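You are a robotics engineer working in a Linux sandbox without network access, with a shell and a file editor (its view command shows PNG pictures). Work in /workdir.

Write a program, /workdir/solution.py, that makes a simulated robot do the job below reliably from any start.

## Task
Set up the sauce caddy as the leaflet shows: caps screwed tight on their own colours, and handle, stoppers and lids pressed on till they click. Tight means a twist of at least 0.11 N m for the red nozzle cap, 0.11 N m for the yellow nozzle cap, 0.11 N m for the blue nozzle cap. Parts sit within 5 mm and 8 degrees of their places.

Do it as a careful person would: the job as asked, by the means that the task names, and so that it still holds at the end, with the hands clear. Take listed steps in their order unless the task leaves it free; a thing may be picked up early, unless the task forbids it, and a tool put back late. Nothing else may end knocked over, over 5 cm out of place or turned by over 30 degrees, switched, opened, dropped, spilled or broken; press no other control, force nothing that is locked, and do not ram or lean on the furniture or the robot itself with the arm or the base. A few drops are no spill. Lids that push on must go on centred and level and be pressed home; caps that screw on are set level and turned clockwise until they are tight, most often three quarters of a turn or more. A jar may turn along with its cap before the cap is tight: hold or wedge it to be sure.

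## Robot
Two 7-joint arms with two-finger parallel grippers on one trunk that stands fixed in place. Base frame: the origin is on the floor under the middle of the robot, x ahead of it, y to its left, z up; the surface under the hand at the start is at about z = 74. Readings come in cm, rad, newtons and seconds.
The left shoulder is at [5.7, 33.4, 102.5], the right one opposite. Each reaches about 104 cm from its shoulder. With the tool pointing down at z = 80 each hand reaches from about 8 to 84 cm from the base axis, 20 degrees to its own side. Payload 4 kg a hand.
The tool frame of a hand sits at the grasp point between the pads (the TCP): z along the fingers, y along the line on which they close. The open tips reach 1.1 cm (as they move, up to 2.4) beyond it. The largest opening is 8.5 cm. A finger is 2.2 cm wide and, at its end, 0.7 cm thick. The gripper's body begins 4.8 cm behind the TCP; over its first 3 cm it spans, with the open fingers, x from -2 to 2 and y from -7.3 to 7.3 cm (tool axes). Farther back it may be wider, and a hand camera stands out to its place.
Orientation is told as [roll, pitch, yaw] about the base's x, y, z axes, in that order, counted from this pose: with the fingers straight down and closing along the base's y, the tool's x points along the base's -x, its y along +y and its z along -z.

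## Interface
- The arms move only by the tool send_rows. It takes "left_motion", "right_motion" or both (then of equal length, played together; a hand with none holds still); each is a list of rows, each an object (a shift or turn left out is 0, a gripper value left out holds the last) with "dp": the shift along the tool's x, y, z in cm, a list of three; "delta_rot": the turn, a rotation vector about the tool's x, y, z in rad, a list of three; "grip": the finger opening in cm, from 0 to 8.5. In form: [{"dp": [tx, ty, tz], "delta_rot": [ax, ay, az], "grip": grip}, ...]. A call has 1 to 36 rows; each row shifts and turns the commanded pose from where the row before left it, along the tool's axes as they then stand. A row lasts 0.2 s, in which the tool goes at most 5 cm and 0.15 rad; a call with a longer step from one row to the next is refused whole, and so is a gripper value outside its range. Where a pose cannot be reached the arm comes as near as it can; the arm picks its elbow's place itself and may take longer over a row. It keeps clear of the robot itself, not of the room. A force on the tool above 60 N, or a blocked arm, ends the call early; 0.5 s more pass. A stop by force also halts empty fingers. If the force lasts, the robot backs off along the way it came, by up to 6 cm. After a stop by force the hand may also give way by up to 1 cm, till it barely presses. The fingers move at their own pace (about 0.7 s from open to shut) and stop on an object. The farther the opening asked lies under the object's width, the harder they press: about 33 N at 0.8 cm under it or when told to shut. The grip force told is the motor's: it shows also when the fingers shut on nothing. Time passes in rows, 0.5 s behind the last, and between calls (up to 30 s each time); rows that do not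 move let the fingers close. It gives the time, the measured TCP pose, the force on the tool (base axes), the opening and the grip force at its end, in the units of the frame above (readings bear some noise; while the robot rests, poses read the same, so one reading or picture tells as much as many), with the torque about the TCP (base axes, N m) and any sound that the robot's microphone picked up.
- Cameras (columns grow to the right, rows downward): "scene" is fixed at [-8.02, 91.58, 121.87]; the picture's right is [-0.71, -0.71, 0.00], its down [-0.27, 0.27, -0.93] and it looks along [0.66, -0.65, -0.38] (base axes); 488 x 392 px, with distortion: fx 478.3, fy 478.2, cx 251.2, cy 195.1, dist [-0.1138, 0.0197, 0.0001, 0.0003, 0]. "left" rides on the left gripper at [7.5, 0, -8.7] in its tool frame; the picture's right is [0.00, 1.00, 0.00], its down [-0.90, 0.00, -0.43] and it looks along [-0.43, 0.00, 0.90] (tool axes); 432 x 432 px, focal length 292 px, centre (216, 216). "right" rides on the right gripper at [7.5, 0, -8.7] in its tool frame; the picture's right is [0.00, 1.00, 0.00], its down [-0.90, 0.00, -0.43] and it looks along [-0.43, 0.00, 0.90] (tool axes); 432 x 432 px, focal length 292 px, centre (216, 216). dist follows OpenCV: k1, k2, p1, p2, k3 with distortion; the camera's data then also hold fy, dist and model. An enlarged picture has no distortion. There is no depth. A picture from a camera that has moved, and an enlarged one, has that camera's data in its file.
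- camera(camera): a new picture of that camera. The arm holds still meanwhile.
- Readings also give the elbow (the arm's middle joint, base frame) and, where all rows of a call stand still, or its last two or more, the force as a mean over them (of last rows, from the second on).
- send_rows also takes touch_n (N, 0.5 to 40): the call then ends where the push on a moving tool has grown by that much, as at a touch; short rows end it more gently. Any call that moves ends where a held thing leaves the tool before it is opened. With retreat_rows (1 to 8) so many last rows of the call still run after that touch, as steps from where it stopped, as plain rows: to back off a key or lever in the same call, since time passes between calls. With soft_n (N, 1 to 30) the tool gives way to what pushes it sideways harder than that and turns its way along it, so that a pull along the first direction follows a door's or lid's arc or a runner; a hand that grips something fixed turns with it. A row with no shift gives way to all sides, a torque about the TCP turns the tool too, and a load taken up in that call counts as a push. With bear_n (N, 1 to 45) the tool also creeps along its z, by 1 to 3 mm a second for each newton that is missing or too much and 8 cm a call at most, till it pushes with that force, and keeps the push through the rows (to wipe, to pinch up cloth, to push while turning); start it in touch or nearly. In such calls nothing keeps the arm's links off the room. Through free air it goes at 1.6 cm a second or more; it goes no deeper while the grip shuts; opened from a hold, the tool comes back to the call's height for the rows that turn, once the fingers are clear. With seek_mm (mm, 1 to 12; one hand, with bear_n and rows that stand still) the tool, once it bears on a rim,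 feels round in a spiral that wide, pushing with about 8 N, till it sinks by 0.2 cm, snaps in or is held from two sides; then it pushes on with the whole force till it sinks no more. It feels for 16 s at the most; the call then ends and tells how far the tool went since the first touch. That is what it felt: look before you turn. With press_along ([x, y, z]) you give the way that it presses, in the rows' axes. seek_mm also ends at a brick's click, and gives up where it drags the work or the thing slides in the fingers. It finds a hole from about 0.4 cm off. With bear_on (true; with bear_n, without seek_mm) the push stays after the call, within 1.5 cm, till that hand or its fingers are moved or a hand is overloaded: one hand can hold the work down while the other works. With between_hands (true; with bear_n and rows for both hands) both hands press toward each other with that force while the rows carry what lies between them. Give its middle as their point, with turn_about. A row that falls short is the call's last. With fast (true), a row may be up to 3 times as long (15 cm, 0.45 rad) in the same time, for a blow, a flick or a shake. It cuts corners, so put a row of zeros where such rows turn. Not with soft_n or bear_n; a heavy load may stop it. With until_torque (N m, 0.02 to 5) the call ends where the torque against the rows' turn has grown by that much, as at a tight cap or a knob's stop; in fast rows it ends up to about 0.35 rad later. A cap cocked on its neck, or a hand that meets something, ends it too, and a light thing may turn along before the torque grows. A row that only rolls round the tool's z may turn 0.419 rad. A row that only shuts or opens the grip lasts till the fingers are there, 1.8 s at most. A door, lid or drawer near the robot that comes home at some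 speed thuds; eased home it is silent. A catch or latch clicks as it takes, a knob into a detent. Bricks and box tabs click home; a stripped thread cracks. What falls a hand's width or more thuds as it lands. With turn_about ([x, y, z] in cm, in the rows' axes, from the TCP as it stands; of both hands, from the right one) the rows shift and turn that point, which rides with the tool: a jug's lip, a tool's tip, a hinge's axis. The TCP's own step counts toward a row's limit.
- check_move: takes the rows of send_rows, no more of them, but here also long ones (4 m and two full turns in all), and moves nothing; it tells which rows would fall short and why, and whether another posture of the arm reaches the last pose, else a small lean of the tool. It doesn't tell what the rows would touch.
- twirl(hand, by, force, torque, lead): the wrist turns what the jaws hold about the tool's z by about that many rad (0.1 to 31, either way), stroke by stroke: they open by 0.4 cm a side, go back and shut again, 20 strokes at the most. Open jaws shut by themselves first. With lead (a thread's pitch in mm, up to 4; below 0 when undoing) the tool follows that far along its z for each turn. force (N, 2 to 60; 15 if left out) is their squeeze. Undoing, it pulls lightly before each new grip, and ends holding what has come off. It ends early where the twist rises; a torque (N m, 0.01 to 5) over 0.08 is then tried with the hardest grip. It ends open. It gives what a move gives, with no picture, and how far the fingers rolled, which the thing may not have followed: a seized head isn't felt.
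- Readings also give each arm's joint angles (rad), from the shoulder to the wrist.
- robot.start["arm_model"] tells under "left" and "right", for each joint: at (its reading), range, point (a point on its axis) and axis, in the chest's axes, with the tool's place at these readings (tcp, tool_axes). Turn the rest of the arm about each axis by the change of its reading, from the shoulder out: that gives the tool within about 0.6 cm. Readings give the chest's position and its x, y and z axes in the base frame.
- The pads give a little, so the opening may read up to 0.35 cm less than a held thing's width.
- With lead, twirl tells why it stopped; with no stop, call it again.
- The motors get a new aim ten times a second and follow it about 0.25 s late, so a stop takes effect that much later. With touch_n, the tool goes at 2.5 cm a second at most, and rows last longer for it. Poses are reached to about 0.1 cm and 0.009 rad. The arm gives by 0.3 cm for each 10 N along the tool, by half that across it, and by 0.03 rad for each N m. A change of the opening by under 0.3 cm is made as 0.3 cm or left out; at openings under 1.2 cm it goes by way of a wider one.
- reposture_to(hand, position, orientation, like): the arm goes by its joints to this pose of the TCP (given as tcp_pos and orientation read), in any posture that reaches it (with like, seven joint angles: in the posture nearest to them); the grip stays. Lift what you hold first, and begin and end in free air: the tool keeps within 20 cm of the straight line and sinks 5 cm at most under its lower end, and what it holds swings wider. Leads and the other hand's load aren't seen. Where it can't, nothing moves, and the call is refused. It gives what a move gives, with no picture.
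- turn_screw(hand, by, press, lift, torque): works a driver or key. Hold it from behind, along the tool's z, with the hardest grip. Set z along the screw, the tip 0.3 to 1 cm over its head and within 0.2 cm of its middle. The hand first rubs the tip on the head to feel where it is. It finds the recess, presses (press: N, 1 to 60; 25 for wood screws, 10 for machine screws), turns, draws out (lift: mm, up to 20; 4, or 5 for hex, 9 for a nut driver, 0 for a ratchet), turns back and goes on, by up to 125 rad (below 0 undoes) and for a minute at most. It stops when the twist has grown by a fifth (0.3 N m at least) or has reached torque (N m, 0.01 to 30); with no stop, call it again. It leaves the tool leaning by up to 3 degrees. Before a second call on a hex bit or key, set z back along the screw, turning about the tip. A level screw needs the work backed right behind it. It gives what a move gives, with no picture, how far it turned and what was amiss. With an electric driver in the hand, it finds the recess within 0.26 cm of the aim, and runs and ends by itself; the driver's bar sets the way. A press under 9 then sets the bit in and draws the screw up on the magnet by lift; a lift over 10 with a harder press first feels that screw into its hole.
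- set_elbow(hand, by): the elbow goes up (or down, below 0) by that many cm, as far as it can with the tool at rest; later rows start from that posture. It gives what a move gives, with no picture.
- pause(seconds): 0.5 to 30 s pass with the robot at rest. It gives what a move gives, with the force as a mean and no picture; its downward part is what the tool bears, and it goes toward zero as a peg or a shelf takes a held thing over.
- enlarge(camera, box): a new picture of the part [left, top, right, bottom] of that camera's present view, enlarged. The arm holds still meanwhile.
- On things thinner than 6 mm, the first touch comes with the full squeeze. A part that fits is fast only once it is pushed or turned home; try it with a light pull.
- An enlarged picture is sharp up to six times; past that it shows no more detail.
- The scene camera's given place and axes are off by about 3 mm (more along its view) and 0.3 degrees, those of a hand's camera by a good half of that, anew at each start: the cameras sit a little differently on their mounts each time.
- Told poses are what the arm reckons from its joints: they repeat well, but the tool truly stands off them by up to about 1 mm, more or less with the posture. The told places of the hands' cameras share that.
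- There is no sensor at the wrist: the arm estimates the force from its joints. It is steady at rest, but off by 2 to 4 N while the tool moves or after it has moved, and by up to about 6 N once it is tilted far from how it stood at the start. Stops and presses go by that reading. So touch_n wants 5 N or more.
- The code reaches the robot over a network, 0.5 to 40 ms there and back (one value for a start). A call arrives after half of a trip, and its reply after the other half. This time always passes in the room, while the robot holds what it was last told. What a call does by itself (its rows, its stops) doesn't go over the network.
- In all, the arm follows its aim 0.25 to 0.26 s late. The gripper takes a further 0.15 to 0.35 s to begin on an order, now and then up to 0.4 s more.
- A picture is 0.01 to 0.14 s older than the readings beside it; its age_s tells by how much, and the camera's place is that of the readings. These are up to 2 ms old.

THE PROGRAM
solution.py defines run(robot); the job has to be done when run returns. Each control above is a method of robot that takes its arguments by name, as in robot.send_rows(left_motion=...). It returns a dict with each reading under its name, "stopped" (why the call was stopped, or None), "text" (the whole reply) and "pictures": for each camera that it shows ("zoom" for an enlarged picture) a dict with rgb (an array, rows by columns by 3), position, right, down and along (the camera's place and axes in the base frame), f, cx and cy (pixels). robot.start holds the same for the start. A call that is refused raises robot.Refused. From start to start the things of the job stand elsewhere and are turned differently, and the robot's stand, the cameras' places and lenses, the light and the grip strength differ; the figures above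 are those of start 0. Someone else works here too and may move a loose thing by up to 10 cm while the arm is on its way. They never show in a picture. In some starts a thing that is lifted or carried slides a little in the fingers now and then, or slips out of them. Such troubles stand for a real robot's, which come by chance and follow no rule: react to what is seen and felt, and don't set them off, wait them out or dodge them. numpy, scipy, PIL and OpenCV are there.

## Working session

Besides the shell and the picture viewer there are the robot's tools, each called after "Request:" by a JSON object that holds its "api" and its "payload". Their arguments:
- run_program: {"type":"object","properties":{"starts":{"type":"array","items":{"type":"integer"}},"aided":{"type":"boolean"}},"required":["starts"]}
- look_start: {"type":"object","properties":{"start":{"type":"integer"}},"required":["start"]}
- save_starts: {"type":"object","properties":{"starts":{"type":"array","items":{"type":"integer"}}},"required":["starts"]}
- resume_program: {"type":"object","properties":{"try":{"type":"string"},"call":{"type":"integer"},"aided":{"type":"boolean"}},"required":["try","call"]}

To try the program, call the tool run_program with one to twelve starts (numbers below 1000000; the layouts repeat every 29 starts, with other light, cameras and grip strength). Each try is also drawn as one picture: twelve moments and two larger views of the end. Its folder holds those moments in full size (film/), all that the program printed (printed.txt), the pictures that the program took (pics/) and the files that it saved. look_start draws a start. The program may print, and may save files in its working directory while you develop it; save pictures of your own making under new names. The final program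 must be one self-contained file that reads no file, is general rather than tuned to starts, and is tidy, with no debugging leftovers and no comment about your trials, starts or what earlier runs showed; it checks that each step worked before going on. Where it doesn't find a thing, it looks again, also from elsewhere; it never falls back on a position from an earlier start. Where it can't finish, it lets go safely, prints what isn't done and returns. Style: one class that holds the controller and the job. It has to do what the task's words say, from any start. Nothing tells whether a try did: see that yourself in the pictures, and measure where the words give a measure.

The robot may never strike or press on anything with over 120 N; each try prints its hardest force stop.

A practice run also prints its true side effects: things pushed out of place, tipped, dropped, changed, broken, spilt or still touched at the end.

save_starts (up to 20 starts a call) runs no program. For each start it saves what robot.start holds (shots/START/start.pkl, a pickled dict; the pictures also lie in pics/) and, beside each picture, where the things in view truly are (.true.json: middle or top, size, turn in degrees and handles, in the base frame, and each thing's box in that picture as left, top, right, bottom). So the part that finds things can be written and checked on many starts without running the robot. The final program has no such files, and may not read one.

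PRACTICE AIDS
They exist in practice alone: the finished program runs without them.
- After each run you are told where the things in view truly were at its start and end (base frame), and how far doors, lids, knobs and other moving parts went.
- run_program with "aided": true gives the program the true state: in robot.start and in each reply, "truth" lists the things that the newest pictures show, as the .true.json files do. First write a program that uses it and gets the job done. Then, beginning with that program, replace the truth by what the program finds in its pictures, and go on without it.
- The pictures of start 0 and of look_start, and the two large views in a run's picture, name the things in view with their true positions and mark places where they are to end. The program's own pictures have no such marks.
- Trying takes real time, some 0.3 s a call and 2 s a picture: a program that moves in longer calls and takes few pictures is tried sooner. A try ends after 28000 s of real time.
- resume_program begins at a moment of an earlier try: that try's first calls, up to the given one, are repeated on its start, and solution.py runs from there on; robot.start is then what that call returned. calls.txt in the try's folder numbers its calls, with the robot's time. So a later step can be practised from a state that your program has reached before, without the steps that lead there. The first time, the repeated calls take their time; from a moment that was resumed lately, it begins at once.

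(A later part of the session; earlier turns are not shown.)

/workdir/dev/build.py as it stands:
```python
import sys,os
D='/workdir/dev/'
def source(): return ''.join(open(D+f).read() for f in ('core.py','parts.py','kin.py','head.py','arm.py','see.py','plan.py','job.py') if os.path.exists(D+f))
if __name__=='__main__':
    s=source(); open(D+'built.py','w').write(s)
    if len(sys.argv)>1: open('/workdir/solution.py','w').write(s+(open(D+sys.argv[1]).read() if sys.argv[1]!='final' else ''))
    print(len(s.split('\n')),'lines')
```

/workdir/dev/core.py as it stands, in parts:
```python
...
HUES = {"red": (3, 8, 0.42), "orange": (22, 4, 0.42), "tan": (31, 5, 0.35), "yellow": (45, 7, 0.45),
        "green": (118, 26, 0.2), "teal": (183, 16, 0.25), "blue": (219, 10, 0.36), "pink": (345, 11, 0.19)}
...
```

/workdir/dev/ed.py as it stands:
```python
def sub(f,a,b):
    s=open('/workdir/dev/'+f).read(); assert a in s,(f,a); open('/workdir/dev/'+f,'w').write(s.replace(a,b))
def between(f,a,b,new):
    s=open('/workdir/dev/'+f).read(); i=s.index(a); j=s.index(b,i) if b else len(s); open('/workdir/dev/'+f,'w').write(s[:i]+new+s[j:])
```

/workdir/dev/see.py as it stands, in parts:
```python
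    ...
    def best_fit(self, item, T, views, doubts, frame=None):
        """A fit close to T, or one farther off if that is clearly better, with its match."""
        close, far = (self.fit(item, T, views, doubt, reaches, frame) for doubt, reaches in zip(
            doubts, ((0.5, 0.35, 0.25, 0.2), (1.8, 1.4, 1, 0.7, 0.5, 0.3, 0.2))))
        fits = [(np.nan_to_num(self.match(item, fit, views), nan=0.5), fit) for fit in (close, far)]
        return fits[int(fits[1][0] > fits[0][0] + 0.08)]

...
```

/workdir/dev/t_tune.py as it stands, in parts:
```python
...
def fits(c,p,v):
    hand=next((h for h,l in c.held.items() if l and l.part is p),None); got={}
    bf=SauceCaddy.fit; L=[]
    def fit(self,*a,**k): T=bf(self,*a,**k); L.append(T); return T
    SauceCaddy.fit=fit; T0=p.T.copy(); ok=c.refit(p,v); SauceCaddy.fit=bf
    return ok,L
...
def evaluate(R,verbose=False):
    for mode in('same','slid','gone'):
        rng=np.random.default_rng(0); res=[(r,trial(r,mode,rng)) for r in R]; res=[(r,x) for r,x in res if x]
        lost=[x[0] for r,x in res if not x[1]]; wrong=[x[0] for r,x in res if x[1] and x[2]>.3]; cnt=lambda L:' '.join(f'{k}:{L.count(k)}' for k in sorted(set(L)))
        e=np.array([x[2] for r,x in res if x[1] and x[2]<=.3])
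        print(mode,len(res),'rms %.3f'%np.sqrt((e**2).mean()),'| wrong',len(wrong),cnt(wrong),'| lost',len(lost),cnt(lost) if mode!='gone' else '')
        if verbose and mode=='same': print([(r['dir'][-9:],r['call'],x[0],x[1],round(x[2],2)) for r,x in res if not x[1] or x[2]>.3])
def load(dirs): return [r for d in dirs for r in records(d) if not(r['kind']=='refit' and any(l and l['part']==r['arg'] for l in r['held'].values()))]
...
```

```bash
cd /workdir/dev && cat job.py; cat trace_tools.py tail.py
```

```text
    # ------------------------------------------------------------ handling

    def reach_for(self, part, move, opening, short=0.0):
        """Brings the hand to the part, checking on the way. Returns the pose, or None if the part was elsewhere."""
        hand, planned = move.hand, part.T
        self.use(hand)
        self.travel(hand, self.standoff(hand, move.tool), opening)
        if not self.refit(part, self.look(hand)):
            self.relocate(part, hand)
            return None
        tool = spun_like(part, part.T, planned) @ inverse(planned) @ move.tool
        if self.glide(hand, backed(tool, STANDOFF - 2), backed(tool, short), pace=1, touch_n=10):
            raise RuntimeError(f"the fingers met something at the {part.name}")
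        self.align(hand, backed(tool, short))
        return tool

    def close_on(self, hand, part, width):
        self.grip(hand, 0)
        if not width - 0.45 < self.opening(hand) < width + 0.5:
            self.grip(hand, width + self.spare(part))
            raise RuntimeError(f"the fingers missed the {part.name}")
        local = squeezed(part, inverse(self.tcp(hand)) @ part.T)
        return Record(part=part, width=width, source=part.T, grasped=local, local=local)

    def pick(self, part, move):
        """Lifts the part or takes it from the other hand. Tells whether it was where the move was planned for."""
        hand, giver = move.hand, OTHER[move.hand]
        tool = self.reach_for(part, move, move.width + self.spare(part))
        if tool is None:
            return False
        load = self.close_on(hand, part, move.width)
        if self.held[giver]:
            self.hand_over(giver, load)
            self.glide(giver, backed(self.tcp(giver), 10), pace=2)
            self.park(giver)
        else:
            self.held[hand], part.mounted = load, False
            if self.glide(hand, raised(tool, max(rise_from(part, part.T), 2.5)), pace=1):
                raise RuntimeError(f"the {part.name} is stuck")
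        return True

    def hand_over(self, giver, load):
        """Leaves the load to the other hand, which has closed on it."""
        given, self.held[giver] = self.held[giver], None
        self.held[OTHER[giver]], load.source = load, given.source
        self.grip(giver, given.width + 2.5)

    def take_over(self, hand, part):
        """Has this hand take the part that the other one holds out, and seat it."""
        self.partner = [self.solid_of(OTHER[hand])]
        move = self.best_move(part, part.T, [part.base.T @ part.seat], hands=[hand])
        self.partner = []
        if move is None or not self.pick(part, move):
            raise RuntimeError(f"the {hand} hand cannot take the {part.name} over")
        self.place(hand)

    def place(self, hand, goal=None):
        """Puts the part in the hand at the goal or, with none, on its seat, and lets go of it."""
        load = self.held[hand]
        part, seating = load.part, goal is None
        for _ in range(3):
            goal = part.base.T @ part.seat if seating else goal
            rise, (_, tool) = rise_from(part, goal), self.best_place(hand, part, goal, load.local, load.width)
            if tool is None:
                raise RuntimeError(f"the {part.name} cannot be put down as it is held")
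            balls = self.body(hand, load.width, part, load.local)
            self.travel(hand, self.ready_above(hand, tool, balls, rise, self.stack(part)))
            view, before = self.look(hand), load.local
            self.refit_load(hand, view)
            if seating and not self.refit(part.base, view):
                self.relocate(self.tray, hand)
            elif norm(offset(load.local, before)[3:]) < 0.1:
                break
        else:
            raise RuntimeError(f"the {part.name} and its place do not keep still")
        self.lower(hand, tool, None if seating else goal)
        self.release(hand, seating)

    def lower(self, hand, planned, spot):
        """Lowers the part in the hand, by sight and by touch, on to the spot or, with none, its seat."""
        load = self.held[hand]
        part = load.part

        def aim():
            goal = part.base.T @ part.seat if spot is None else spot
            return spun_like(part, goal, planned @ load.local) @ inverse(load.local), rise_from(part, goal)

        tool, rise = aim()
        path = [raised(tool, self.tcp(hand)[2, 3] - tool[2, 3]), raised(tool, rise)]
        for attempt in range(4):
            self.glide(hand, *path, pace=1, touch_n=8)
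            if spot is None:
                view = self.look(hand)
                self.refit_load(hand, view)
                self.refit(part.base, view)
            tool, rise = aim()
            self.align(hand, raised(tool, rise))
            self.glide(hand, raised(tool, -0.8), pace=0.5, touch_n=7)
            if self.tcp(hand)[2, 3] > tool[2, 3] + 0.45 and attempt:
                self.bear(hand, 10, seek_mm=4)
                self.bear(hand, 2)
            if self.tcp(hand)[2, 3] < tool[2, 3] + 0.45:
                return
            path = [raised(self.tcp(hand), tool[2, 3] + rise - self.tcp(hand)[2, 3])]
        raise RuntimeError(f"the {part.name} does not go into its place")

    def bear(self, hand, force, **options):
        self.send(hand, [{}] * 5, bear_n=force, press_along=(-self.tcp(hand)[2, :3]).tolist(), **options)

    def release(self, hand, seating):
        """Opens the hand, draws it back and checks that the part stays as it was put."""
        load, self.held[hand] = self.held[hand], None
        part, T = load.part, load.part.T
        seat = spun_like(part, part.base.T @ part.seat, T)
        self.update(part, pose((*T[:2, 3], seat[2, 3]), seat[:3, :3]) if seating else self.settled(part, T))
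        self.grip(hand, load.width + 0.8)
        self.glide(hand, self.standoff(hand, self.tcp(hand)), pace=1.5)
        view = self.look(hand)
        if seating:
            self.refit(part.base, view)
            seat = spun_like(part, part.base.T @ part.seat, T)
        if not self.refit(part, view) or seating and norm(part.T[:2, 3] - seat[:2, 3]) > 0.7:
            part.mounted = seating
            self.relocate(part, hand)
        else:
            part.mounted = seating
        if part.mounted and part.base is not self.tray:
            part.T = spun_like(part, part.base.T @ part.seat, T)

    def bring(self, part):
        """Seats the part, by way of a free spot if it has to be stood up or handed on."""
        for _ in range(5):
            if part.T is None:
                self.relocate(part, "left")
            move, snaps = self.next_move(part), self.snaps
            if not self.pick(part, move):
                continue
            if move.goal is None:
                self.travel(move.hand, self.meeting(move.hand, move.tilt))
                self.refit_load(move.hand, self.look(move.hand))
                self.take_over(OTHER[move.hand], part)
            else:
                self.place(move.hand, None if is_seat(move.goal) else move.goal)
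            if part.mounted:
                part.clicked = self.snaps > snaps
                return
        raise RuntimeError(f"the {part.name} could not be brought to its place")

    def press(self, part):
        """Presses the part with shut fingers, harder and harder, till it clicks."""
        move = self.best_press(part)
        hand, snaps = move.hand, self.snaps
        tool = self.reach_for(part, move, 0, short=0.6)
        if tool is None:
            raise RuntimeError(f"the {part.name} has left its place")
        self.glide(hand, backed(tool, 0.1), raised(tool, -0.8), pace=0.5, touch_n=6)
        for force in (18, 30, 45):
            if self.snaps == snaps:
                self.bear(hand, force)
        if self.snaps == snaps:
            self.glide(hand, raised(self.tcp(hand), -0.6), pace=0.2)
        self.bear(hand, 2)
        self.glide(hand, raised(self.tcp(hand), 4), pace=1.5)
        part.clicked = self.snaps > snaps
        if not part.clicked:
            raise RuntimeError(f"the {part.name} did not click")

    def start_thread(self, cap):
        """Turns the cap, in short strokes, far enough for the bottle to hang by it."""
        move = self.best_stroke(cap)
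        hand, opening = move.hand, cap.holds[0][0] + 0.8
        tool = self.reach_for(cap, move, opening)
        if tool is None:
            raise RuntimeError(f"the {cap.name} has left its place")
        for _ in range(int(np.ceil(3.4 / move.arc))):
            self.close_on(hand, cap, cap.holds[0][0])
            axis, start = pose(cap.T[:3, 3]), self.tcp(hand)
            turned = [axis @ upright((0, 0, 0), -arc) @ inverse(axis) @ start
                      for arc in np.linspace(0, move.arc, int(move.arc / 0.145) + 2)]
            stroke, back = steps([start, *(raised(T, -0.7) for T in turned), turned[-1]], 0.8, 0.148), turned[::-1]
            if self.send(hand, rows(stroke) + [{}, {"grip": opening}] + rows(back) + [{}]):
                raise RuntimeError(f"the hand met something while turning the {cap.name}")
            sunk = LEAD * move.arc / (2 * np.pi)
            tool, cap.T = raised(tool, -sunk), raised(cap.T, -sunk)
            self.align(hand, tool)
        self.glide(hand, self.standoff(hand, tool), pace=2)

    def tighten(self, hand, cap):
        """Has the other hand take the bottle by its body while this one turns the cap tight."""
        helper, load, bottle = OTHER[hand], self.held[hand], cap.base
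        side = grasp(bottle, SIDE_HOLDS[0], np.pi / 2)
        station = self.meeting(helper, 1) @ inverse(side)
        poses = [station @ spin @ inverse(load.local) for spin in spins()]
        self.travel(hand, min(poses, key=lambda T: strain(hand, T) + 0.1 * norm(offset(T, self.tcp(hand))[3:])))
        if not self.refit_load(hand, self.look(hand)):
            raise RuntimeError(f"the {bottle.name} does not hang by its cap")
        move = Record(hand=helper, tool=spun_like(bottle, bottle.T, station) @ side)
        if self.reach_for(bottle, move, 8.5) is None:
            raise RuntimeError(f"the {helper} hand does not see the {bottle.name}")
        self.hand_over(hand, self.close_on(helper, bottle, SIDE_HOLDS[0][0]))
        level = grasp(cap, cap.holds[0], 0)
        self.glide(hand, spun_like(cap, cap.T, self.tcp(hand) @ inverse(level)) @ level, pace=1)
        for _ in range(3):
            self.call("twirl", hand=hand, by=9, force=15, torque=0.25, lead=10 * LEAD)
            cap.done = self.twist_test(hand) > TIGHT
            if cap.done:
                break
        cap.T = bottle.T @ pose(Z * CAP_HOME)
        self.glide(hand, backed(self.tcp(hand), STANDOFF), pace=2)

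    def twist_test(self, hand):
        """The twist that the other hand bears when this one turns the cap a little further."""
        holder = f"{OTHER[hand]}_torque"
        self.grip(hand, 3.5)
        rest, twist = self.call("pause", seconds=1)[holder][2], 0
        for _ in range(6):
            self.send(hand, [{"delta_rot": [0, 0, 0.04]}, {}])
            twist = rest - self.call("pause", seconds=0.5)[holder][2]
            if twist > TIGHT:
                break
        self.grip(hand, 5.8)
        return twist

    def screw(self, cap):
        bottle = cap.base
        self.start_thread(cap)
        bottle.holds = [(width, low + cap.T[2, 3] - bottle.T[2, 3], bite) for width, low, bite in cap.holds]
        move = self.best_move(bottle, bottle.T, [self.tray.T @ bottle.seat])
        if move is None or not self.pick(bottle, move):
            raise RuntimeError(f"the {bottle.name} cannot be lifted by its cap")
        self.tighten(move.hand, cap)
        bottle.holds = [(width, low + CAP_HOME, bite) for width, low, bite in cap.holds]
        self.take_over(move.hand, bottle)
        if not cap.done:
            raise RuntimeError(f"the {cap.name} does not get tight")

    # ------------------------------------------------------------ the job

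    def install(self, part):
        if part.base is not self.tray and not part.base.mounted:
            self.bring(part.base)
        if not part.mounted:
            self.bring(part)
        if any(part is cap for cap in self.kit.caps):
            if not part.done:
                self.screw(part)
        elif any(part is other for other in self.kit.handle + self.kit.stoppers + self.kit.lids) and not part.clicked:
            self.press(part)
        part.done = True

    def put_down(self, hand):
        """Gets rid of the part in the hand: back where it came from, on a free spot or by way of the other hand."""
        load = self.held[hand]
        for goal in [load.source, *self.free_spots(load.part)[:4]]:
            if self.best_place(hand, load.part, goal, load.local, load.width)[1] is not None:
                return self.place(hand, None if is_seat(goal) else goal)
        self.take_over(OTHER[hand], load.part)

    def recover(self):
        """Draws the empty hands clear and puts down what a hand holds."""
        for hand in SIDE:
            if not self.held[hand] and not self.parked[hand]:
                self.grip(hand, self.opening(hand) + 0.6)
                self.glide(hand, backed(self.tcp(hand), 6 * (self.tcp(hand)[2, 3] < 100)), pace=1.5)
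        for hand in SIDE:
            if self.held[hand]:
                self.use(hand)
                self.put_down(hand)

    def persist(self, part):
        for attempt in range(5):
            self.whim = 0.5 * attempt
            try:
                if attempt:
                    self.recover()
                return self.install(part)
            except (RuntimeError, self.robot.Refused) as trouble:
                print(f"Setback with the {part.name}: {trouble}.")

    def run(self):
        self.survey()
        for part in self.parts:
            if part.base is self.tray or part.base.done:
                self.persist(part)
        for hand in SIDE:
            self.park(hand)
        undone = [part.name for part in self.parts if not part.done]
        print(f"Not done: {', '.join(undone)}." if undone else "The caddy is set up.")


def run(robot):
    SauceCaddy(robot).run()
"""dev only: wraps the solution with logging"""
import time,pickle,functools,traceback,os,json,numpy as np
NAMES={'peanut bottle':'peanut sauce bottle','chilli bottle':'chilli sauce bottle','soy bottle':'sweet soy sauce bottle','handle':'black carrying handle','shaker':'steel pepper shaker','green jar':'green topping jar','pink jar':'pink topping jar','green lid':'green jar lid'}
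for c in('red','yellow','blue'): NAMES[c+' cap']=c+' nozzle cap'; NAMES[c+' stopper']=c+' tip stopper'
def traced(G):
    def run(robot):
        C=G['SauceCaddy']; log=open('log.txt','w'); t0=time.time(); S=dict(depth=0,truth={},calls=0,pics=0,c=None)
        opt=json.load(open('/workdir/dev/opt.json')) if os.path.exists('/workdir/dev/opt.json') else {}
        def out(*a): print('  '*S['depth']+' '.join(str(x) for x in a),file=log,flush=True)
        def P(T): return '[%.2f %.2f %.2f|t%.0f y%.0f]'%(*T[:3,3],np.degrees(min(G['tilt_of'](T),np.pi-G['tilt_of'](T))),np.degrees(np.arctan2(-T[0,1],T[1,1])))
        def err(p):
            if p.T is None: return 'NONE'
            ts=[t for t in S['truth'] if t['name']==NAMES.get(p.name) or ('divider' in p.name and 'divider' in t['name'])]
            if not ts: return ''
            m=G['middle_of'](p); t=min(ts,key=lambda t:np.linalg.norm(m-t['centre'])); d=m-t['centre']
            return 'err %.2f,%.2f,%.2f t%.0f/%s'%(*d,np.degrees(G['tilt_of'](p.T)),t['tilt'])
        def F(x):
            if isinstance(x,np.ndarray) and x.shape==(4,4): return P(x)
            if hasattr(x,'name'): return x.name
            if hasattr(x,'image'): return 'view'
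            if hasattr(x,'__dict__'): return '{'+' '.join(f'{k}={F(v)}' for k,v in vars(x).items())+'}'
            if isinstance(x,(float,np.floating)): return '%.2f'%x
            if isinstance(x,np.ndarray): return str(x.round(2).tolist())
            if isinstance(x,(list,tuple)): return '('+','.join(F(v) for v in x[:3])+')' if len(x)<4 else f'<{len(x)}>'
            return str(x)[:90]
        class R:
            start=robot.start; Refused=robot.Refused
            def __getattr__(s,n):
                def f(**k):
                    S['calls']+=1
                    r=getattr(robot,n)(**k)
                    if 'truth' in r and n=='camera': S['truth']=r['truth']
                    if n in('camera','enlarge'): out(f"#{S['calls']} {n}"); return r
                    if n=='check_move':
                        if 'every row is in' not in r['text']: out(f"#{S['calls']} CHECK",r['text'][:300].replace('\n',' '))
                        return r
                    h=k.get('hand') or ('left' if 'left_motion' in k else 'right' if 'right_motion' in k else None)
                    extra=[l for l in r['text'].split('\n') if not l.startswith(('time_s','left_','right_','chest','left joints','right joints','ran all'))]
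                    o={a:b for a,b in k.items() if not a.endswith('motion') and a not in('hand','like','press_along','position','orientation')}
                    if h:
                        T=G['pose'](r[h+'_tcp_pos'],G['Rotation'].from_euler('xyz',r[h+'_orientation']).as_matrix()*(-1,1,-1))
                        out(f"#{S['calls']} {n[:5]} {h[0]} n{len(k.get(h+'_motion',[]))} {o or ''} t{r['time_s']:.0f} {P(T)} w{r[h+'_gripper_width']} F{r[h+'_force']} q3,5,6,7={[round(r[h+'_joint angles'][i],1) for i in(2,4,5,6)]}",' '.join(extra)[:400 if n=='twirl' else 100].replace('the force on the tool changed by as much as was asked; the commanded pose','TOUCH'))
                    else: out(f"#{S['calls']} {n} M",r['left_torque'],r['right_torque'],' '.join(extra)[:100])
                    return r
                return f
        def things(): return {t.name:{k:getattr(t,k) for k in('T','mounted','clicked','done','holds')} for t in(c.board,c.leaflet,c.tray,*c.parts)}
        def wrap(n,quiet=False):
            f=getattr(C,n)
            @functools.wraps(f)
            def g(self,*a,**k):
                t=time.time()
                if not quiet: out(f'> {n}',*[F(x) for x in a],f'@{t-t0:.0f}s')
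                if n in('refit','refit_load') and len(a)==2 and not S.get('inref'):
                    v=a[1]; rec=dict(kind=n,arg=a[0] if n=='refit_load' else a[0].name,call=S['calls'],truth=S['truth'],things=things(),fixtures=[(i,T) for i,(_,T) in enumerate(self.fixtures)],state={k:x for k,x in self.state.items() if k.startswith(('left','right'))},
                        held={h:l and {**vars(l),'part':l.part.name} for h,l in self.held.items()},view=dict(hand=v.hand,told=v.told,T=v.T,f=v.f,centre=v.centre,size=v.size),white=self.white,
                        png=G['cv2'].imencode('.png',(v.image*self.white).round().clip(0,255).astype(np.uint8))[1])
                    with open('fits.pkl','ab') as fh: pickle.dump(rec,fh)
                S['depth']+=1
                try: r=f(self,*a,**k)
                except Exception as e:
                    S['depth']-=1; out(f'! {n}',repr(e)[:300]); raise
                S['depth']-=1
                if n in('refit','refit_load'):
                    p=self.root(a[0]) if n=='refit' else self.held[a[0]].part
                    out(f'= {n} {p.name} {r} m{self.match(p,p.T,[a[1]]):.2f} {P(p.T)} {err(p)}', P(self.held[a[0]].local) if n=='refit_load' else '')
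                    if opt.get('draw'):
                        import dv; v=a[1]; v.rgb=(v.image*self.white).clip(0,255).astype(np.uint8); dv.Image.fromarray(dv.draw(v,[(e.shape,e.T) for e in self.stack(p)[:1 if p is self.tray else 9]],1.5)).save(f"fit{S['calls']:04d}_{n}.jpg")
                elif n=='seek': out(f'= seek {a[0].name} q{a[0].quality:.2f}',F(r),f'{time.time()-t:.1f}s')
                elif quiet or r is not None: out(f'= {n}',F(r),f'{time.time()-t:.1f}s')
                return r
            setattr(C,n,g)
        for n in 'survey relocate pick place release bring press start_thread tighten twist_test screw recover persist reposture take_over inspect put_down'.split():
            if hasattr(C,n): wrap(n)
        for n in 'refit refit_load next_move best_press best_stroke seek'.split(): wrap(n,True)
        ov=C.overview
        def overview(self,views,scatter):
            ov(self,views,scatter)
            if not S.get('saved'):
                S['saved']=1; pickle.dump([(v.hand,v.told,(v.image*100).round().astype(np.uint8)) for v in views],open('views.pkl','wb'))
        C.overview=overview
        c=C(R())
        rc=C.recover
        def recover(self):
            S['rec']=S.get('rec',0)+1
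            if S['rec']>opt.get('setbacks',99): raise SystemExit
            return rc(self)
        C.recover=recover
        def save(tag):
            st={k:getattr(c,k) for k in('mount_error','parked','snaps')}; st['things']={t.name:{k:getattr(t,k) for k in('T','mounted','clicked','done','holds')} for t in(c.board,c.leaflet,c.tray,*c.parts)}
            st['fixtures']=c.fixtures; st['call']=S['calls']; pickle.dump(st,open(f'state_{tag}.pkl','wb'))
        ps=C.persist
        def persist(self,part):
            if part.done: return
            save(part.name.replace(' ','_')); out(f"STATE {part.name} after call {S['calls']}")
            if opt.get('until')==part.name: raise SystemExit
            r=ps(self,part)
            if not part.done: raise SystemExit
        C.persist=persist
        if opt.get('resume'):
            st=pickle.load(open(opt['resume'],'rb')); C.survey=lambda self:None
            for k in('mount_error','parked','snaps','fixtures'): setattr(c,k,st[k])
            for t in(c.board,c.leaflet,c.tray,*c.parts): vars(t).update({k:v for k,v in st['things'][t.name].items() if k!='holds'})
            S['calls']=st['call']
        try: c.run()
        except SystemExit: pass
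        except Exception: out(traceback.format_exc()); print(traceback.format_exc()[-600:])
        out('END',time.time()-t0,c.state['time_s']); print('real %.0f s, robot %.0f s, calls %d'%(time.time()-t0,c.state['time_s'],S['calls']))
    return run


import sys
sys.path.insert(0, '/workdir/dev')
import trace_tools
run = trace_tools.traced(globals())
```

```bash
cd /workdir/dev && cat t_tune.py t_fits.py rep.py pic.py; ls ../runs; nproc; free -g
```

```text
"""unmoved / slid / gone statistics for refit"""
from t_fits import *
import built
def fits(c,p,v):
    hand=next((h for h,l in c.held.items() if l and l.part is p),None); got={}
    bf=SauceCaddy.fit; L=[]
    def fit(self,*a,**k): T=bf(self,*a,**k); L.append(T); return T
    SauceCaddy.fit=fit; T0=p.T.copy(); ok=c.refit(p,v); SauceCaddy.fit=bf
    return ok,L
def trial(r,mode,rng):
    c,v,p=setup(r); hand=next((h for h,l in c.held.items() if l and l.part is p),None); ref=p.T.copy()
    if hand: ref=c.tcp(hand)@c.held[hand].grasped
    if mode=='slid':
        if hand:
            l=c.held[hand]; s=rng.choice([-1,1],3)*rng.uniform(.5,1,3)*(0.4,0.4,0.15)*np.eye(3)[rng.integers(3)]; l.grasped=nudged(np.eye(4),np.r_[s[0],0,s[1],0,s[2],0])@l.grasped
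        else: c.update(p,nudged(p.T,np.r_[turn(Z*rng.uniform(0,7))@X*rng.uniform(.4,1.3),0,0,0]))
    if mode=='gone':
        if hand: return None
        c.update(p,nudged(p.T,np.r_[turn(Z*rng.uniform(0,7))@X*rng.uniform(3,6),0,0,0]))
    ok=c.refit(p,v); t=true_of(r,p); foot=lambda T:apply(T,[(0,0,0),p.shape.middle*2])
    e=norm((foot(p.T)-foot(ref))[:,:2],axis=1).max() if t is None else max(norm(error(r,p)[:2]),abs(error(r,p)[3])*np.pi/180*p.shape.middle[2])
    return p.name.split()[-1]+('H' if hand else 'S' if p.T[2,3]>75 else ''),ok,e
def evaluate(R,verbose=False):
    for mode in('same','slid','gone'):
        rng=np.random.default_rng(0); res=[(r,trial(r,mode,rng)) for r in R]; res=[(r,x) for r,x in res if x]
        lost=[x[0] for r,x in res if not x[1]]; wrong=[x[0] for r,x in res if x[1] and x[2]>.3]; cnt=lambda L:' '.join(f'{k}:{L.count(k)}' for k in sorted(set(L)))
        e=np.array([x[2] for r,x in res if x[1] and x[2]<=.3])
        print(mode,len(res),'rms %.3f'%np.sqrt((e**2).mean()),'| wrong',len(wrong),cnt(wrong),'| lost',len(lost),cnt(lost) if mode!='gone' else '')
        if verbose and mode=='same': print([(r['dir'][-9:],r['call'],x[0],x[1],round(x[2],2)) for r,x in res if not x[1] or x[2]>.3])
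def load(dirs): return [r for d in dirs for r in records(d) if not(r['kind']=='refit' and any(l and l['part']==r['arg'] for l in r['held'].values()))]
if __name__=='__main__': evaluate(load(sys.argv[1:]),True)
"""replays recorded close views: t_fits.py RUNDIR..."""
import sys,pickle,time,re; sys.path.insert(0,'/workdir/dev')
from built import *
from trace_tools import NAMES
import dv
def records(d):
    with open(d+'/fits.pkl','rb') as f:
        while True:
            try: r=pickle.load(f)
            except EOFError: return
            r['dir']=d; yield r
C=None
def setup(r):
    global C
    if C is None: C=SauceCaddy(Record(start={})); C.byname={t.name:t for t in(C.board,C.leaflet,C.tray,*C.parts)}
    c=C; c.state=dict(r['state'])
    for k,v in r['things'].items(): vars(c.byname[k]).update({a:b for a,b in v.items() if a!='holds'})
    c.held={h:l and Record(**{**l,'part':c.byname[l['part']]}) for h,l in r['held'].items()}
    rgb=cv2.imdecode(r['png'],1); v=Record(**r['view'],rgb=rgb,image=(rgb/r['white']).astype(np.float32))
    v.hands=[(gripper(round(c.opening(v.hand),1)),v.told@inverse(MOUNT)),c.solid_of(OTHER[v.hand])]
    p=c.held[r['arg']].part if r['kind']=='refit_load' else c.root(c.byname[r['arg']])
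    return c,v,p
def true_of(r,p):
    ts=[t for t in r['truth'] if t['name']==NAMES.get(p.name) or ('divider' in p.name and 'divider' in t['name'])]
    return min(ts,key=lambda t:norm(middle_of(p)-t['centre'])) if ts else None
def error(r,p):
    t=true_of(r,p)
    return np.r_[middle_of(p)-t['centre'],np.degrees(tilt_of(p.T))-t['tilt']] if t else np.full(4,np.nan)
def show(c,v,p,scale=2,crop=None):
    im=cv2.resize(v.rgb,None,fx=scale,fy=scale,interpolation=cv2.INTER_CUBIC); im=(255*(im/255.)**.75).astype(np.uint8); U=[]
    for e in c.edges(p,p.T,[v],0.2):
        for u,k in zip(project(v,e.points),e.confirmed):
            U.append(u); cv2.circle(im,tuple((((u+.5)*scale-.5)*16).astype(int)),20,(255,255,0) if k>.5 else (255,0,255),-1,cv2.LINE_AA,4)
    if crop and U:
        m=((np.min(U,0)+np.max(U,0))/2*scale).astype(int).clip(crop//2,432*scale-crop//2); im=im[m[1]-crop//2:m[1]+crop//2,m[0]-crop//2:m[0]+crop//2]
    return np.ascontiguousarray(im)
def run1(r):
    c,v,p=setup(r); before=error(r,p); ok=c.refit(p,v); return c,v,p,ok,before,error(r,p),c.match(p,p.T,[v])
if __name__=='__main__':
    G={}
    for d in sys.argv[1:]:
        for r in records(d):
            if r['kind']=='refit' and any(l and l['part']==r['arg'] for l in r['held'].values()): continue
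            c,v,p,ok,e0,e,m=run1(r); held=any(l and l.part is p for l in c.held.values())
            key=(p.name.split()[-1]+'+'*(len(c.stack(p))-1)*(p is not c.tray),'held' if held else 'seat' if p.mounted or p.T[2,3]>75 else 'rest')
            G.setdefault(key,[]).append((*e,m))
            if not ok or norm(e[:2])>.22 or abs(e[3])>3.5: print(d[-10:],r['call'],p.name,key[1],ok,'m%.2f'%m,'before',e0.round(2),'after',e.round(2))
    for k,a in sorted(G.items()):
        a=np.array(a); print('%-16s n%3d xy rms %.2f max %.2f z %.2f+-%.2f tilt max %.0f match min %.2f mean %.2f nan %d'%(' '.join(k),len(a),np.sqrt(np.nanmean(a[:,0]**2+a[:,1]**2)),np.nanmax(np.hypot(a[:,0],a[:,1])),np.nanmean(a[:,2]),np.nanstd(a[:,2]),np.nanmax(abs(a[:,3])),np.nanmin(a[:,4]),np.nanmean(a[:,4]),np.isnan(a[:,4]).sum()))
"""short report of run logs"""
import sys,re
for d in sys.argv[1:]:
    L=open(d+'/log.txt').read().split('\n'); print('==',d,L[-2][:60]); call=0; part=''; tw=[]; times=[]
    for l in L:
        s=l.strip(); m=re.match(r'#(\d+)',s)
        if m: call=int(m[1])
        m=re.match(r'STATE (.*) after',s)
        if m: part=m[1]
        m=re.match(r'= refit\w* (.*?) (True|False) m(\S+) .*?\] ?(?:err (\S+) t(\d+)/(\d+))?',s)
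        why=None
        if m:
            e=[abs(float(x)) for x in m[4].split(',')] if m[4] else [0,0,0]
            if m[2]=='False' or not float(m[3])>0.55 or max(e[:2])>0.22 or e[2]>0.35 or m[5] and abs(int(m[5])-int(m[6]))>4: why=1
        if s.startswith(('!','> relocate','> recover','> reposture','> put_down')) or 'CHECK' in s and 'CHECK' not in prev or 'seek_mm' in s or 'left the tool' in s or 'thud' in s or 'crack' in s or 'pace' in s: why=1
        if 'touch_n\': 10' in s and 'stopped' in s: why=1
        if s.startswith('= twist_test'): tw.append(s.split()[2])
        if 'fingers rolled' in s: tw.append(s[s.index('fingers rolled')+16:][:70].replace('strokes: ','/').replace('stopped: the twist at the wrist rose to the torque asked for','ok'))
        if s.startswith('= next_move') and (float(re.search(r'cost=(\S+?)[ }]',s)[1])>3.5 or 'goal=None' in s): why=1
        if why: print(f'{call} [{part}]',re.sub(r' q3,5,6,7=\[.*?\]','',s)[:230])
        prev=s
    print('twist',tw)
    print('snaps',[(re.match(r'#(\d+)',l.strip())[1],(re.search(r"bear_n': (\d+)",l) or [0,'-'])[1]) for l in L if 'snap' in l and l.strip().startswith('#')])
"""pic.py RUN:call[:L] ... draws replayed fits"""
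from t_fits import *
import glob
ims=[]; scale,crop=float(sys.argv[1]),int(sys.argv[2])
for a in sys.argv[3:]:
    d,calls=a.split(':'); d=glob.glob(f'/workdir/runs/{d}')[0]; calls=calls.split(',')
    for r in records(d):
        tag=str(r['call'])+('L' if r['kind']=='refit_load' else '')
        if tag in calls:
            c,v,p,ok,e0,e,m=run1(r); im=show(c,v,p,int(scale),crop); cv2.putText(im,f"{tag} {p.name} {m:.2f}",(4,16),0,.5,(0,255,255),1,cv2.LINE_AA); ims.append(im); print(tag,p.name,ok,round(m,2),e0.round(2),e.round(2))
dv.grid(ims,min(len(ims),4 if crop<=450 and crop else 3)).save('/tmp/p.png')
002_start0
003_start0
004_start0
005_start0
006_start0
007_start0
008_start0
009_start0
010_start0
011_start0
012_start1
013_start1
013_start14
013_start15
013_start18
013_start3
013_start7
014_start2
015_start2
015_start4
2
               total        used        free      shared  buff/cache   available
Mem:               3           0           3           0           0           3
Swap:              0           0           0
```

```bash
cd /workdir/dev && python3 - <<'E'
from ed import *
sub('see.py','return fits[int(fits[1][0] > fits[0][0] + 0.08)]','return fits[int(fits[1][0] > max(fits[0][0] + 0.15, 0.55))]')
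E
python3 build.py && export OMP_NUM_THREADS=1 && time python3 t_tune.py ../runs/015_start2 ../runs/015_start4
```

```text
1606 lines
same 328 rms 0.096 | wrong 4 handleS:1 stopperS:2 tray:1 | lost 6 bottleS:1 jarS:4 stopperH:1
[('15_start2', 449, 'bottleS', np.False_, np.float64(0.19)), ('15_start2', 730, 'jarS', np.False_, np.float64(0.04)), ('15_start2', 761, 'jarS', np.False_, np.float64(0.16)), ('15_start2', 767, 'jarS', np.False_, np.float64(0.11)), ('15_start4', 127, 'handleS', np.True_, np.float64(0.34)), ('15_start4', 554, 'tray', np.True_, np.float64(0.31)), ('15_start4', 577, 'stopperS', np.True_, np.float64(0.3)), ('15_start4', 607, 'stopperH', np.False_, np.float64(0.14)), ('15_start4', 648, 'stopperS', np.True_, np.float64(0.33)), ('15_start4', 757, 'jarS', np.False_, np.float64(0.05))]
slid 328 rms 0.117 | wrong 26 bottleH:10 bottleS:1 divider:3 handleH:3 shakerH:1 shakerS:2 tray:6 | lost 24 bottleH:2 bottleS:13 jarS:5 stopperH:1 stopperS:3
gone 224 rms nan | wrong 11 bottleS:1 divider:1 dividerS:2 jarS:2 lidS:1 tray:4 | lost 213 /workdir/dev/t_tune.py:28: RuntimeWarning: Mean of empty slice.
  print(mode,len(res),'rms %.3f'%np.sqrt((e**2).mean()),'| wrong',len(wrong),cnt(wrong),'| lost',len(lost),cnt(lost) if mode!='gone' else '')
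numpy/_core/_methods.py:144: RuntimeWarning: invalid value encountered in scalar divide
  ret = ret.dtype.type(ret / rcount)

real	0m44.395s
user	0m44.169s
sys	0m0.144s
```

```bash
cd /workdir/dev && export OMP_NUM_THREADS=1 && python3 pic.py 2 440 015_start2:449,730,761,767 015_start4:757,607L,577,127
```

```text
449 soy bottle False 0.33 [-0.1  -0.16  0.08  0.08] [-0.1  -0.16  0.08  0.08]
449 blue cap True 0.84 [-0.09 -0.15  0.03  0.08] [-0.07  0.05  0.03  0.08]
730 green jar False 0.39 [-0.01  0.04  0.03  0.07] [-0.01  0.04  0.03  0.07]
730 green lid True 0.84 [ 0.02  0.05 -0.07  0.07] [-0.04  0.05 -0.06  0.07]
761 pink jar False 0.28 [-0.1  -0.12  0.05  0.07] [-0.1  -0.12  0.05  0.07]
767 pink jar False 0.1 [-0.1  -0.02  0.05  0.07] [-0.1  -0.02  0.05  0.07]
767 pink lid True 0.83 [nan nan nan nan] [nan nan nan nan]
127 tray True 0.84 [nan nan nan nan] [nan nan nan nan]
127 handle True 0.59 [-0.02  0.11 -0.07  0.03] [-0.07  0.33 -0.07  0.03]
577 peanut bottle True 0.66 [-0.04 -0.11  0.07  0.07] [-0.03 -0.13  0.07  0.08]
577 yellow stopper True 0.53 [-0.14 -0.11 -0.21  0.07] [-0.28 -0.11 -0.21  0.07]
607L red stopper False 0.29 [-0.08 -0.12 -0.07  0.05] [-0.08 -0.12 -0.07  0.05]
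757 green jar False 0.35 [-0.02 -0.04  0.03  0.08] [-0.02 -0.04  0.03  0.08]
757 green lid True 0.91 [-0.    0.04 -0.07  0.08] [-0.06  0.03 -0.06  0.07]
```

View /tmp/p.png

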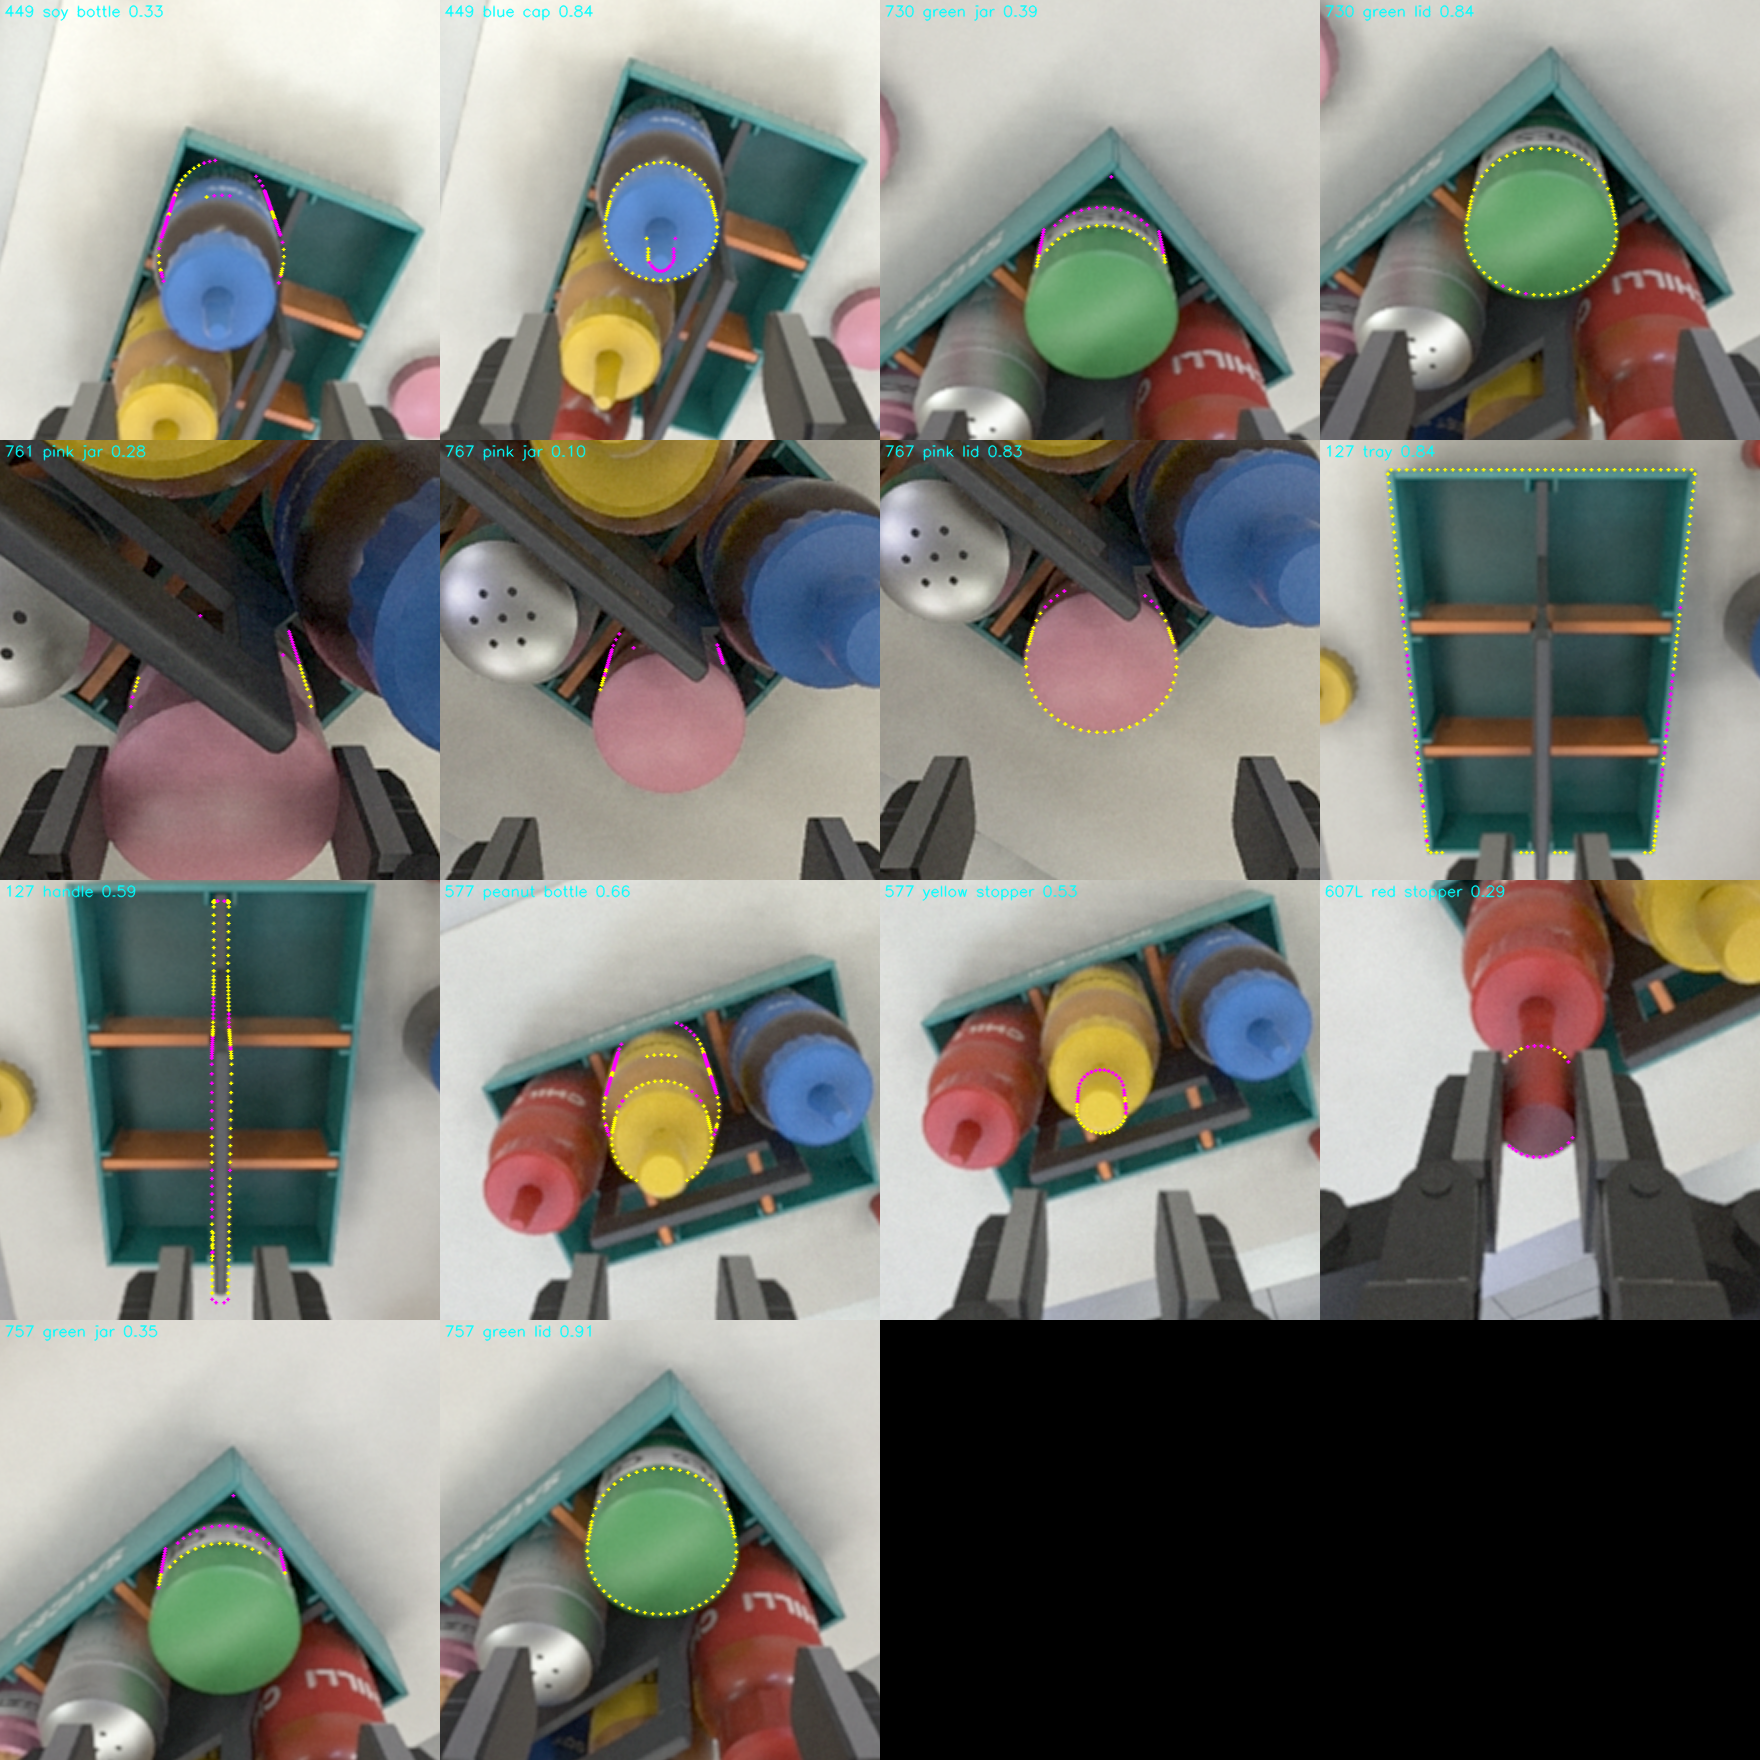

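```bash
cd /workdir/dev && export OMP_NUM_THREADS=1 && cat > /tmp/tt.py <<'E'
import sys,warnings; sys.path.insert(0,'/workdir/dev'); warnings.simplefilter('ignore')
from t_tune import *
R=load(['../runs/015_start2','../runs/015_start4'])
mode=sys.argv[1]
H=dict(built.HUES)
if 's' in mode:
    for k,(a,b,c) in H.items(): built.HUES[k]=(a,b+2,c*0.6)
if 'f' in mode:
    def trust_in(contrast, inside, outside, colours):
        telling = ~np.isin(colours, ("steel", "white"))[:, None]
        return contrast ** 2 / (contrast ** 2 + 0.07 ** 2) * (0.2 + 0.8 * inside) * (1 - 0.7 * outside * telling)
    built.trust_in=trust_in
print(mode); evaluate(R,True)
E
(python3 /tmp/tt.py s > /tmp/a.txt &  python3 /tmp/tt.py f > /tmp/b.txt; wait); cat /tmp/a.txt /tmp/b.txt | sed 's/np.float64//g; s/np\.//g'
```

```text
s
same 328 rms 0.097 | wrong 4 handleS:1 stopperS:2 tray:1 | lost 2 jarS:1 stopperH:1
[('15_start2', 767, 'jarS', False_, (0.11)), ('15_start4', 127, 'handleS', True_, (0.34)), ('15_start4', 554, 'tray', True_, (0.31)), ('15_start4', 577, 'stopperS', True_, (0.3)), ('15_start4', 607, 'stopperH', False_, (0.14)), ('15_start4', 648, 'stopperS', True_, (0.33))]
slid 328 rms 0.110 | wrong 16 bottleH:3 bottleS:1 divider:1 handleH:3 shakerH:1 shakerS:2 stopperH:1 stopperS:1 tray:3 | lost 16 bottleH:2 bottleS:7 jarS:4 stopperH:1 stopperS:2
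gone 224 rms nan | wrong 14 bottleS:1 divider:1 dividerS:2 jarS:3 lidS:1 tray:6 | lost 210 
f
same 328 rms 0.096 | wrong 3 stopperS:2 tray:1 | lost 0 
[('15_start4', 554, 'tray', True_, (0.31)), ('15_start4', 577, 'stopperS', True_, (0.3)), ('15_start4', 648, 'stopperS', True_, (0.33))]
slid 328 rms 0.118 | wrong 26 bottleH:11 bottleS:1 divider:2 handleH:3 jarS:1 shakerH:1 shakerS:2 stopperS:1 tray:4 | lost 14 bottleS:9 jarS:3 stopperS:2
gone 224 rms nan | wrong 12 bottleS:1 divider:1 dividerS:1 jarS:3 lidS:1 tray:5 | lost 212 
```

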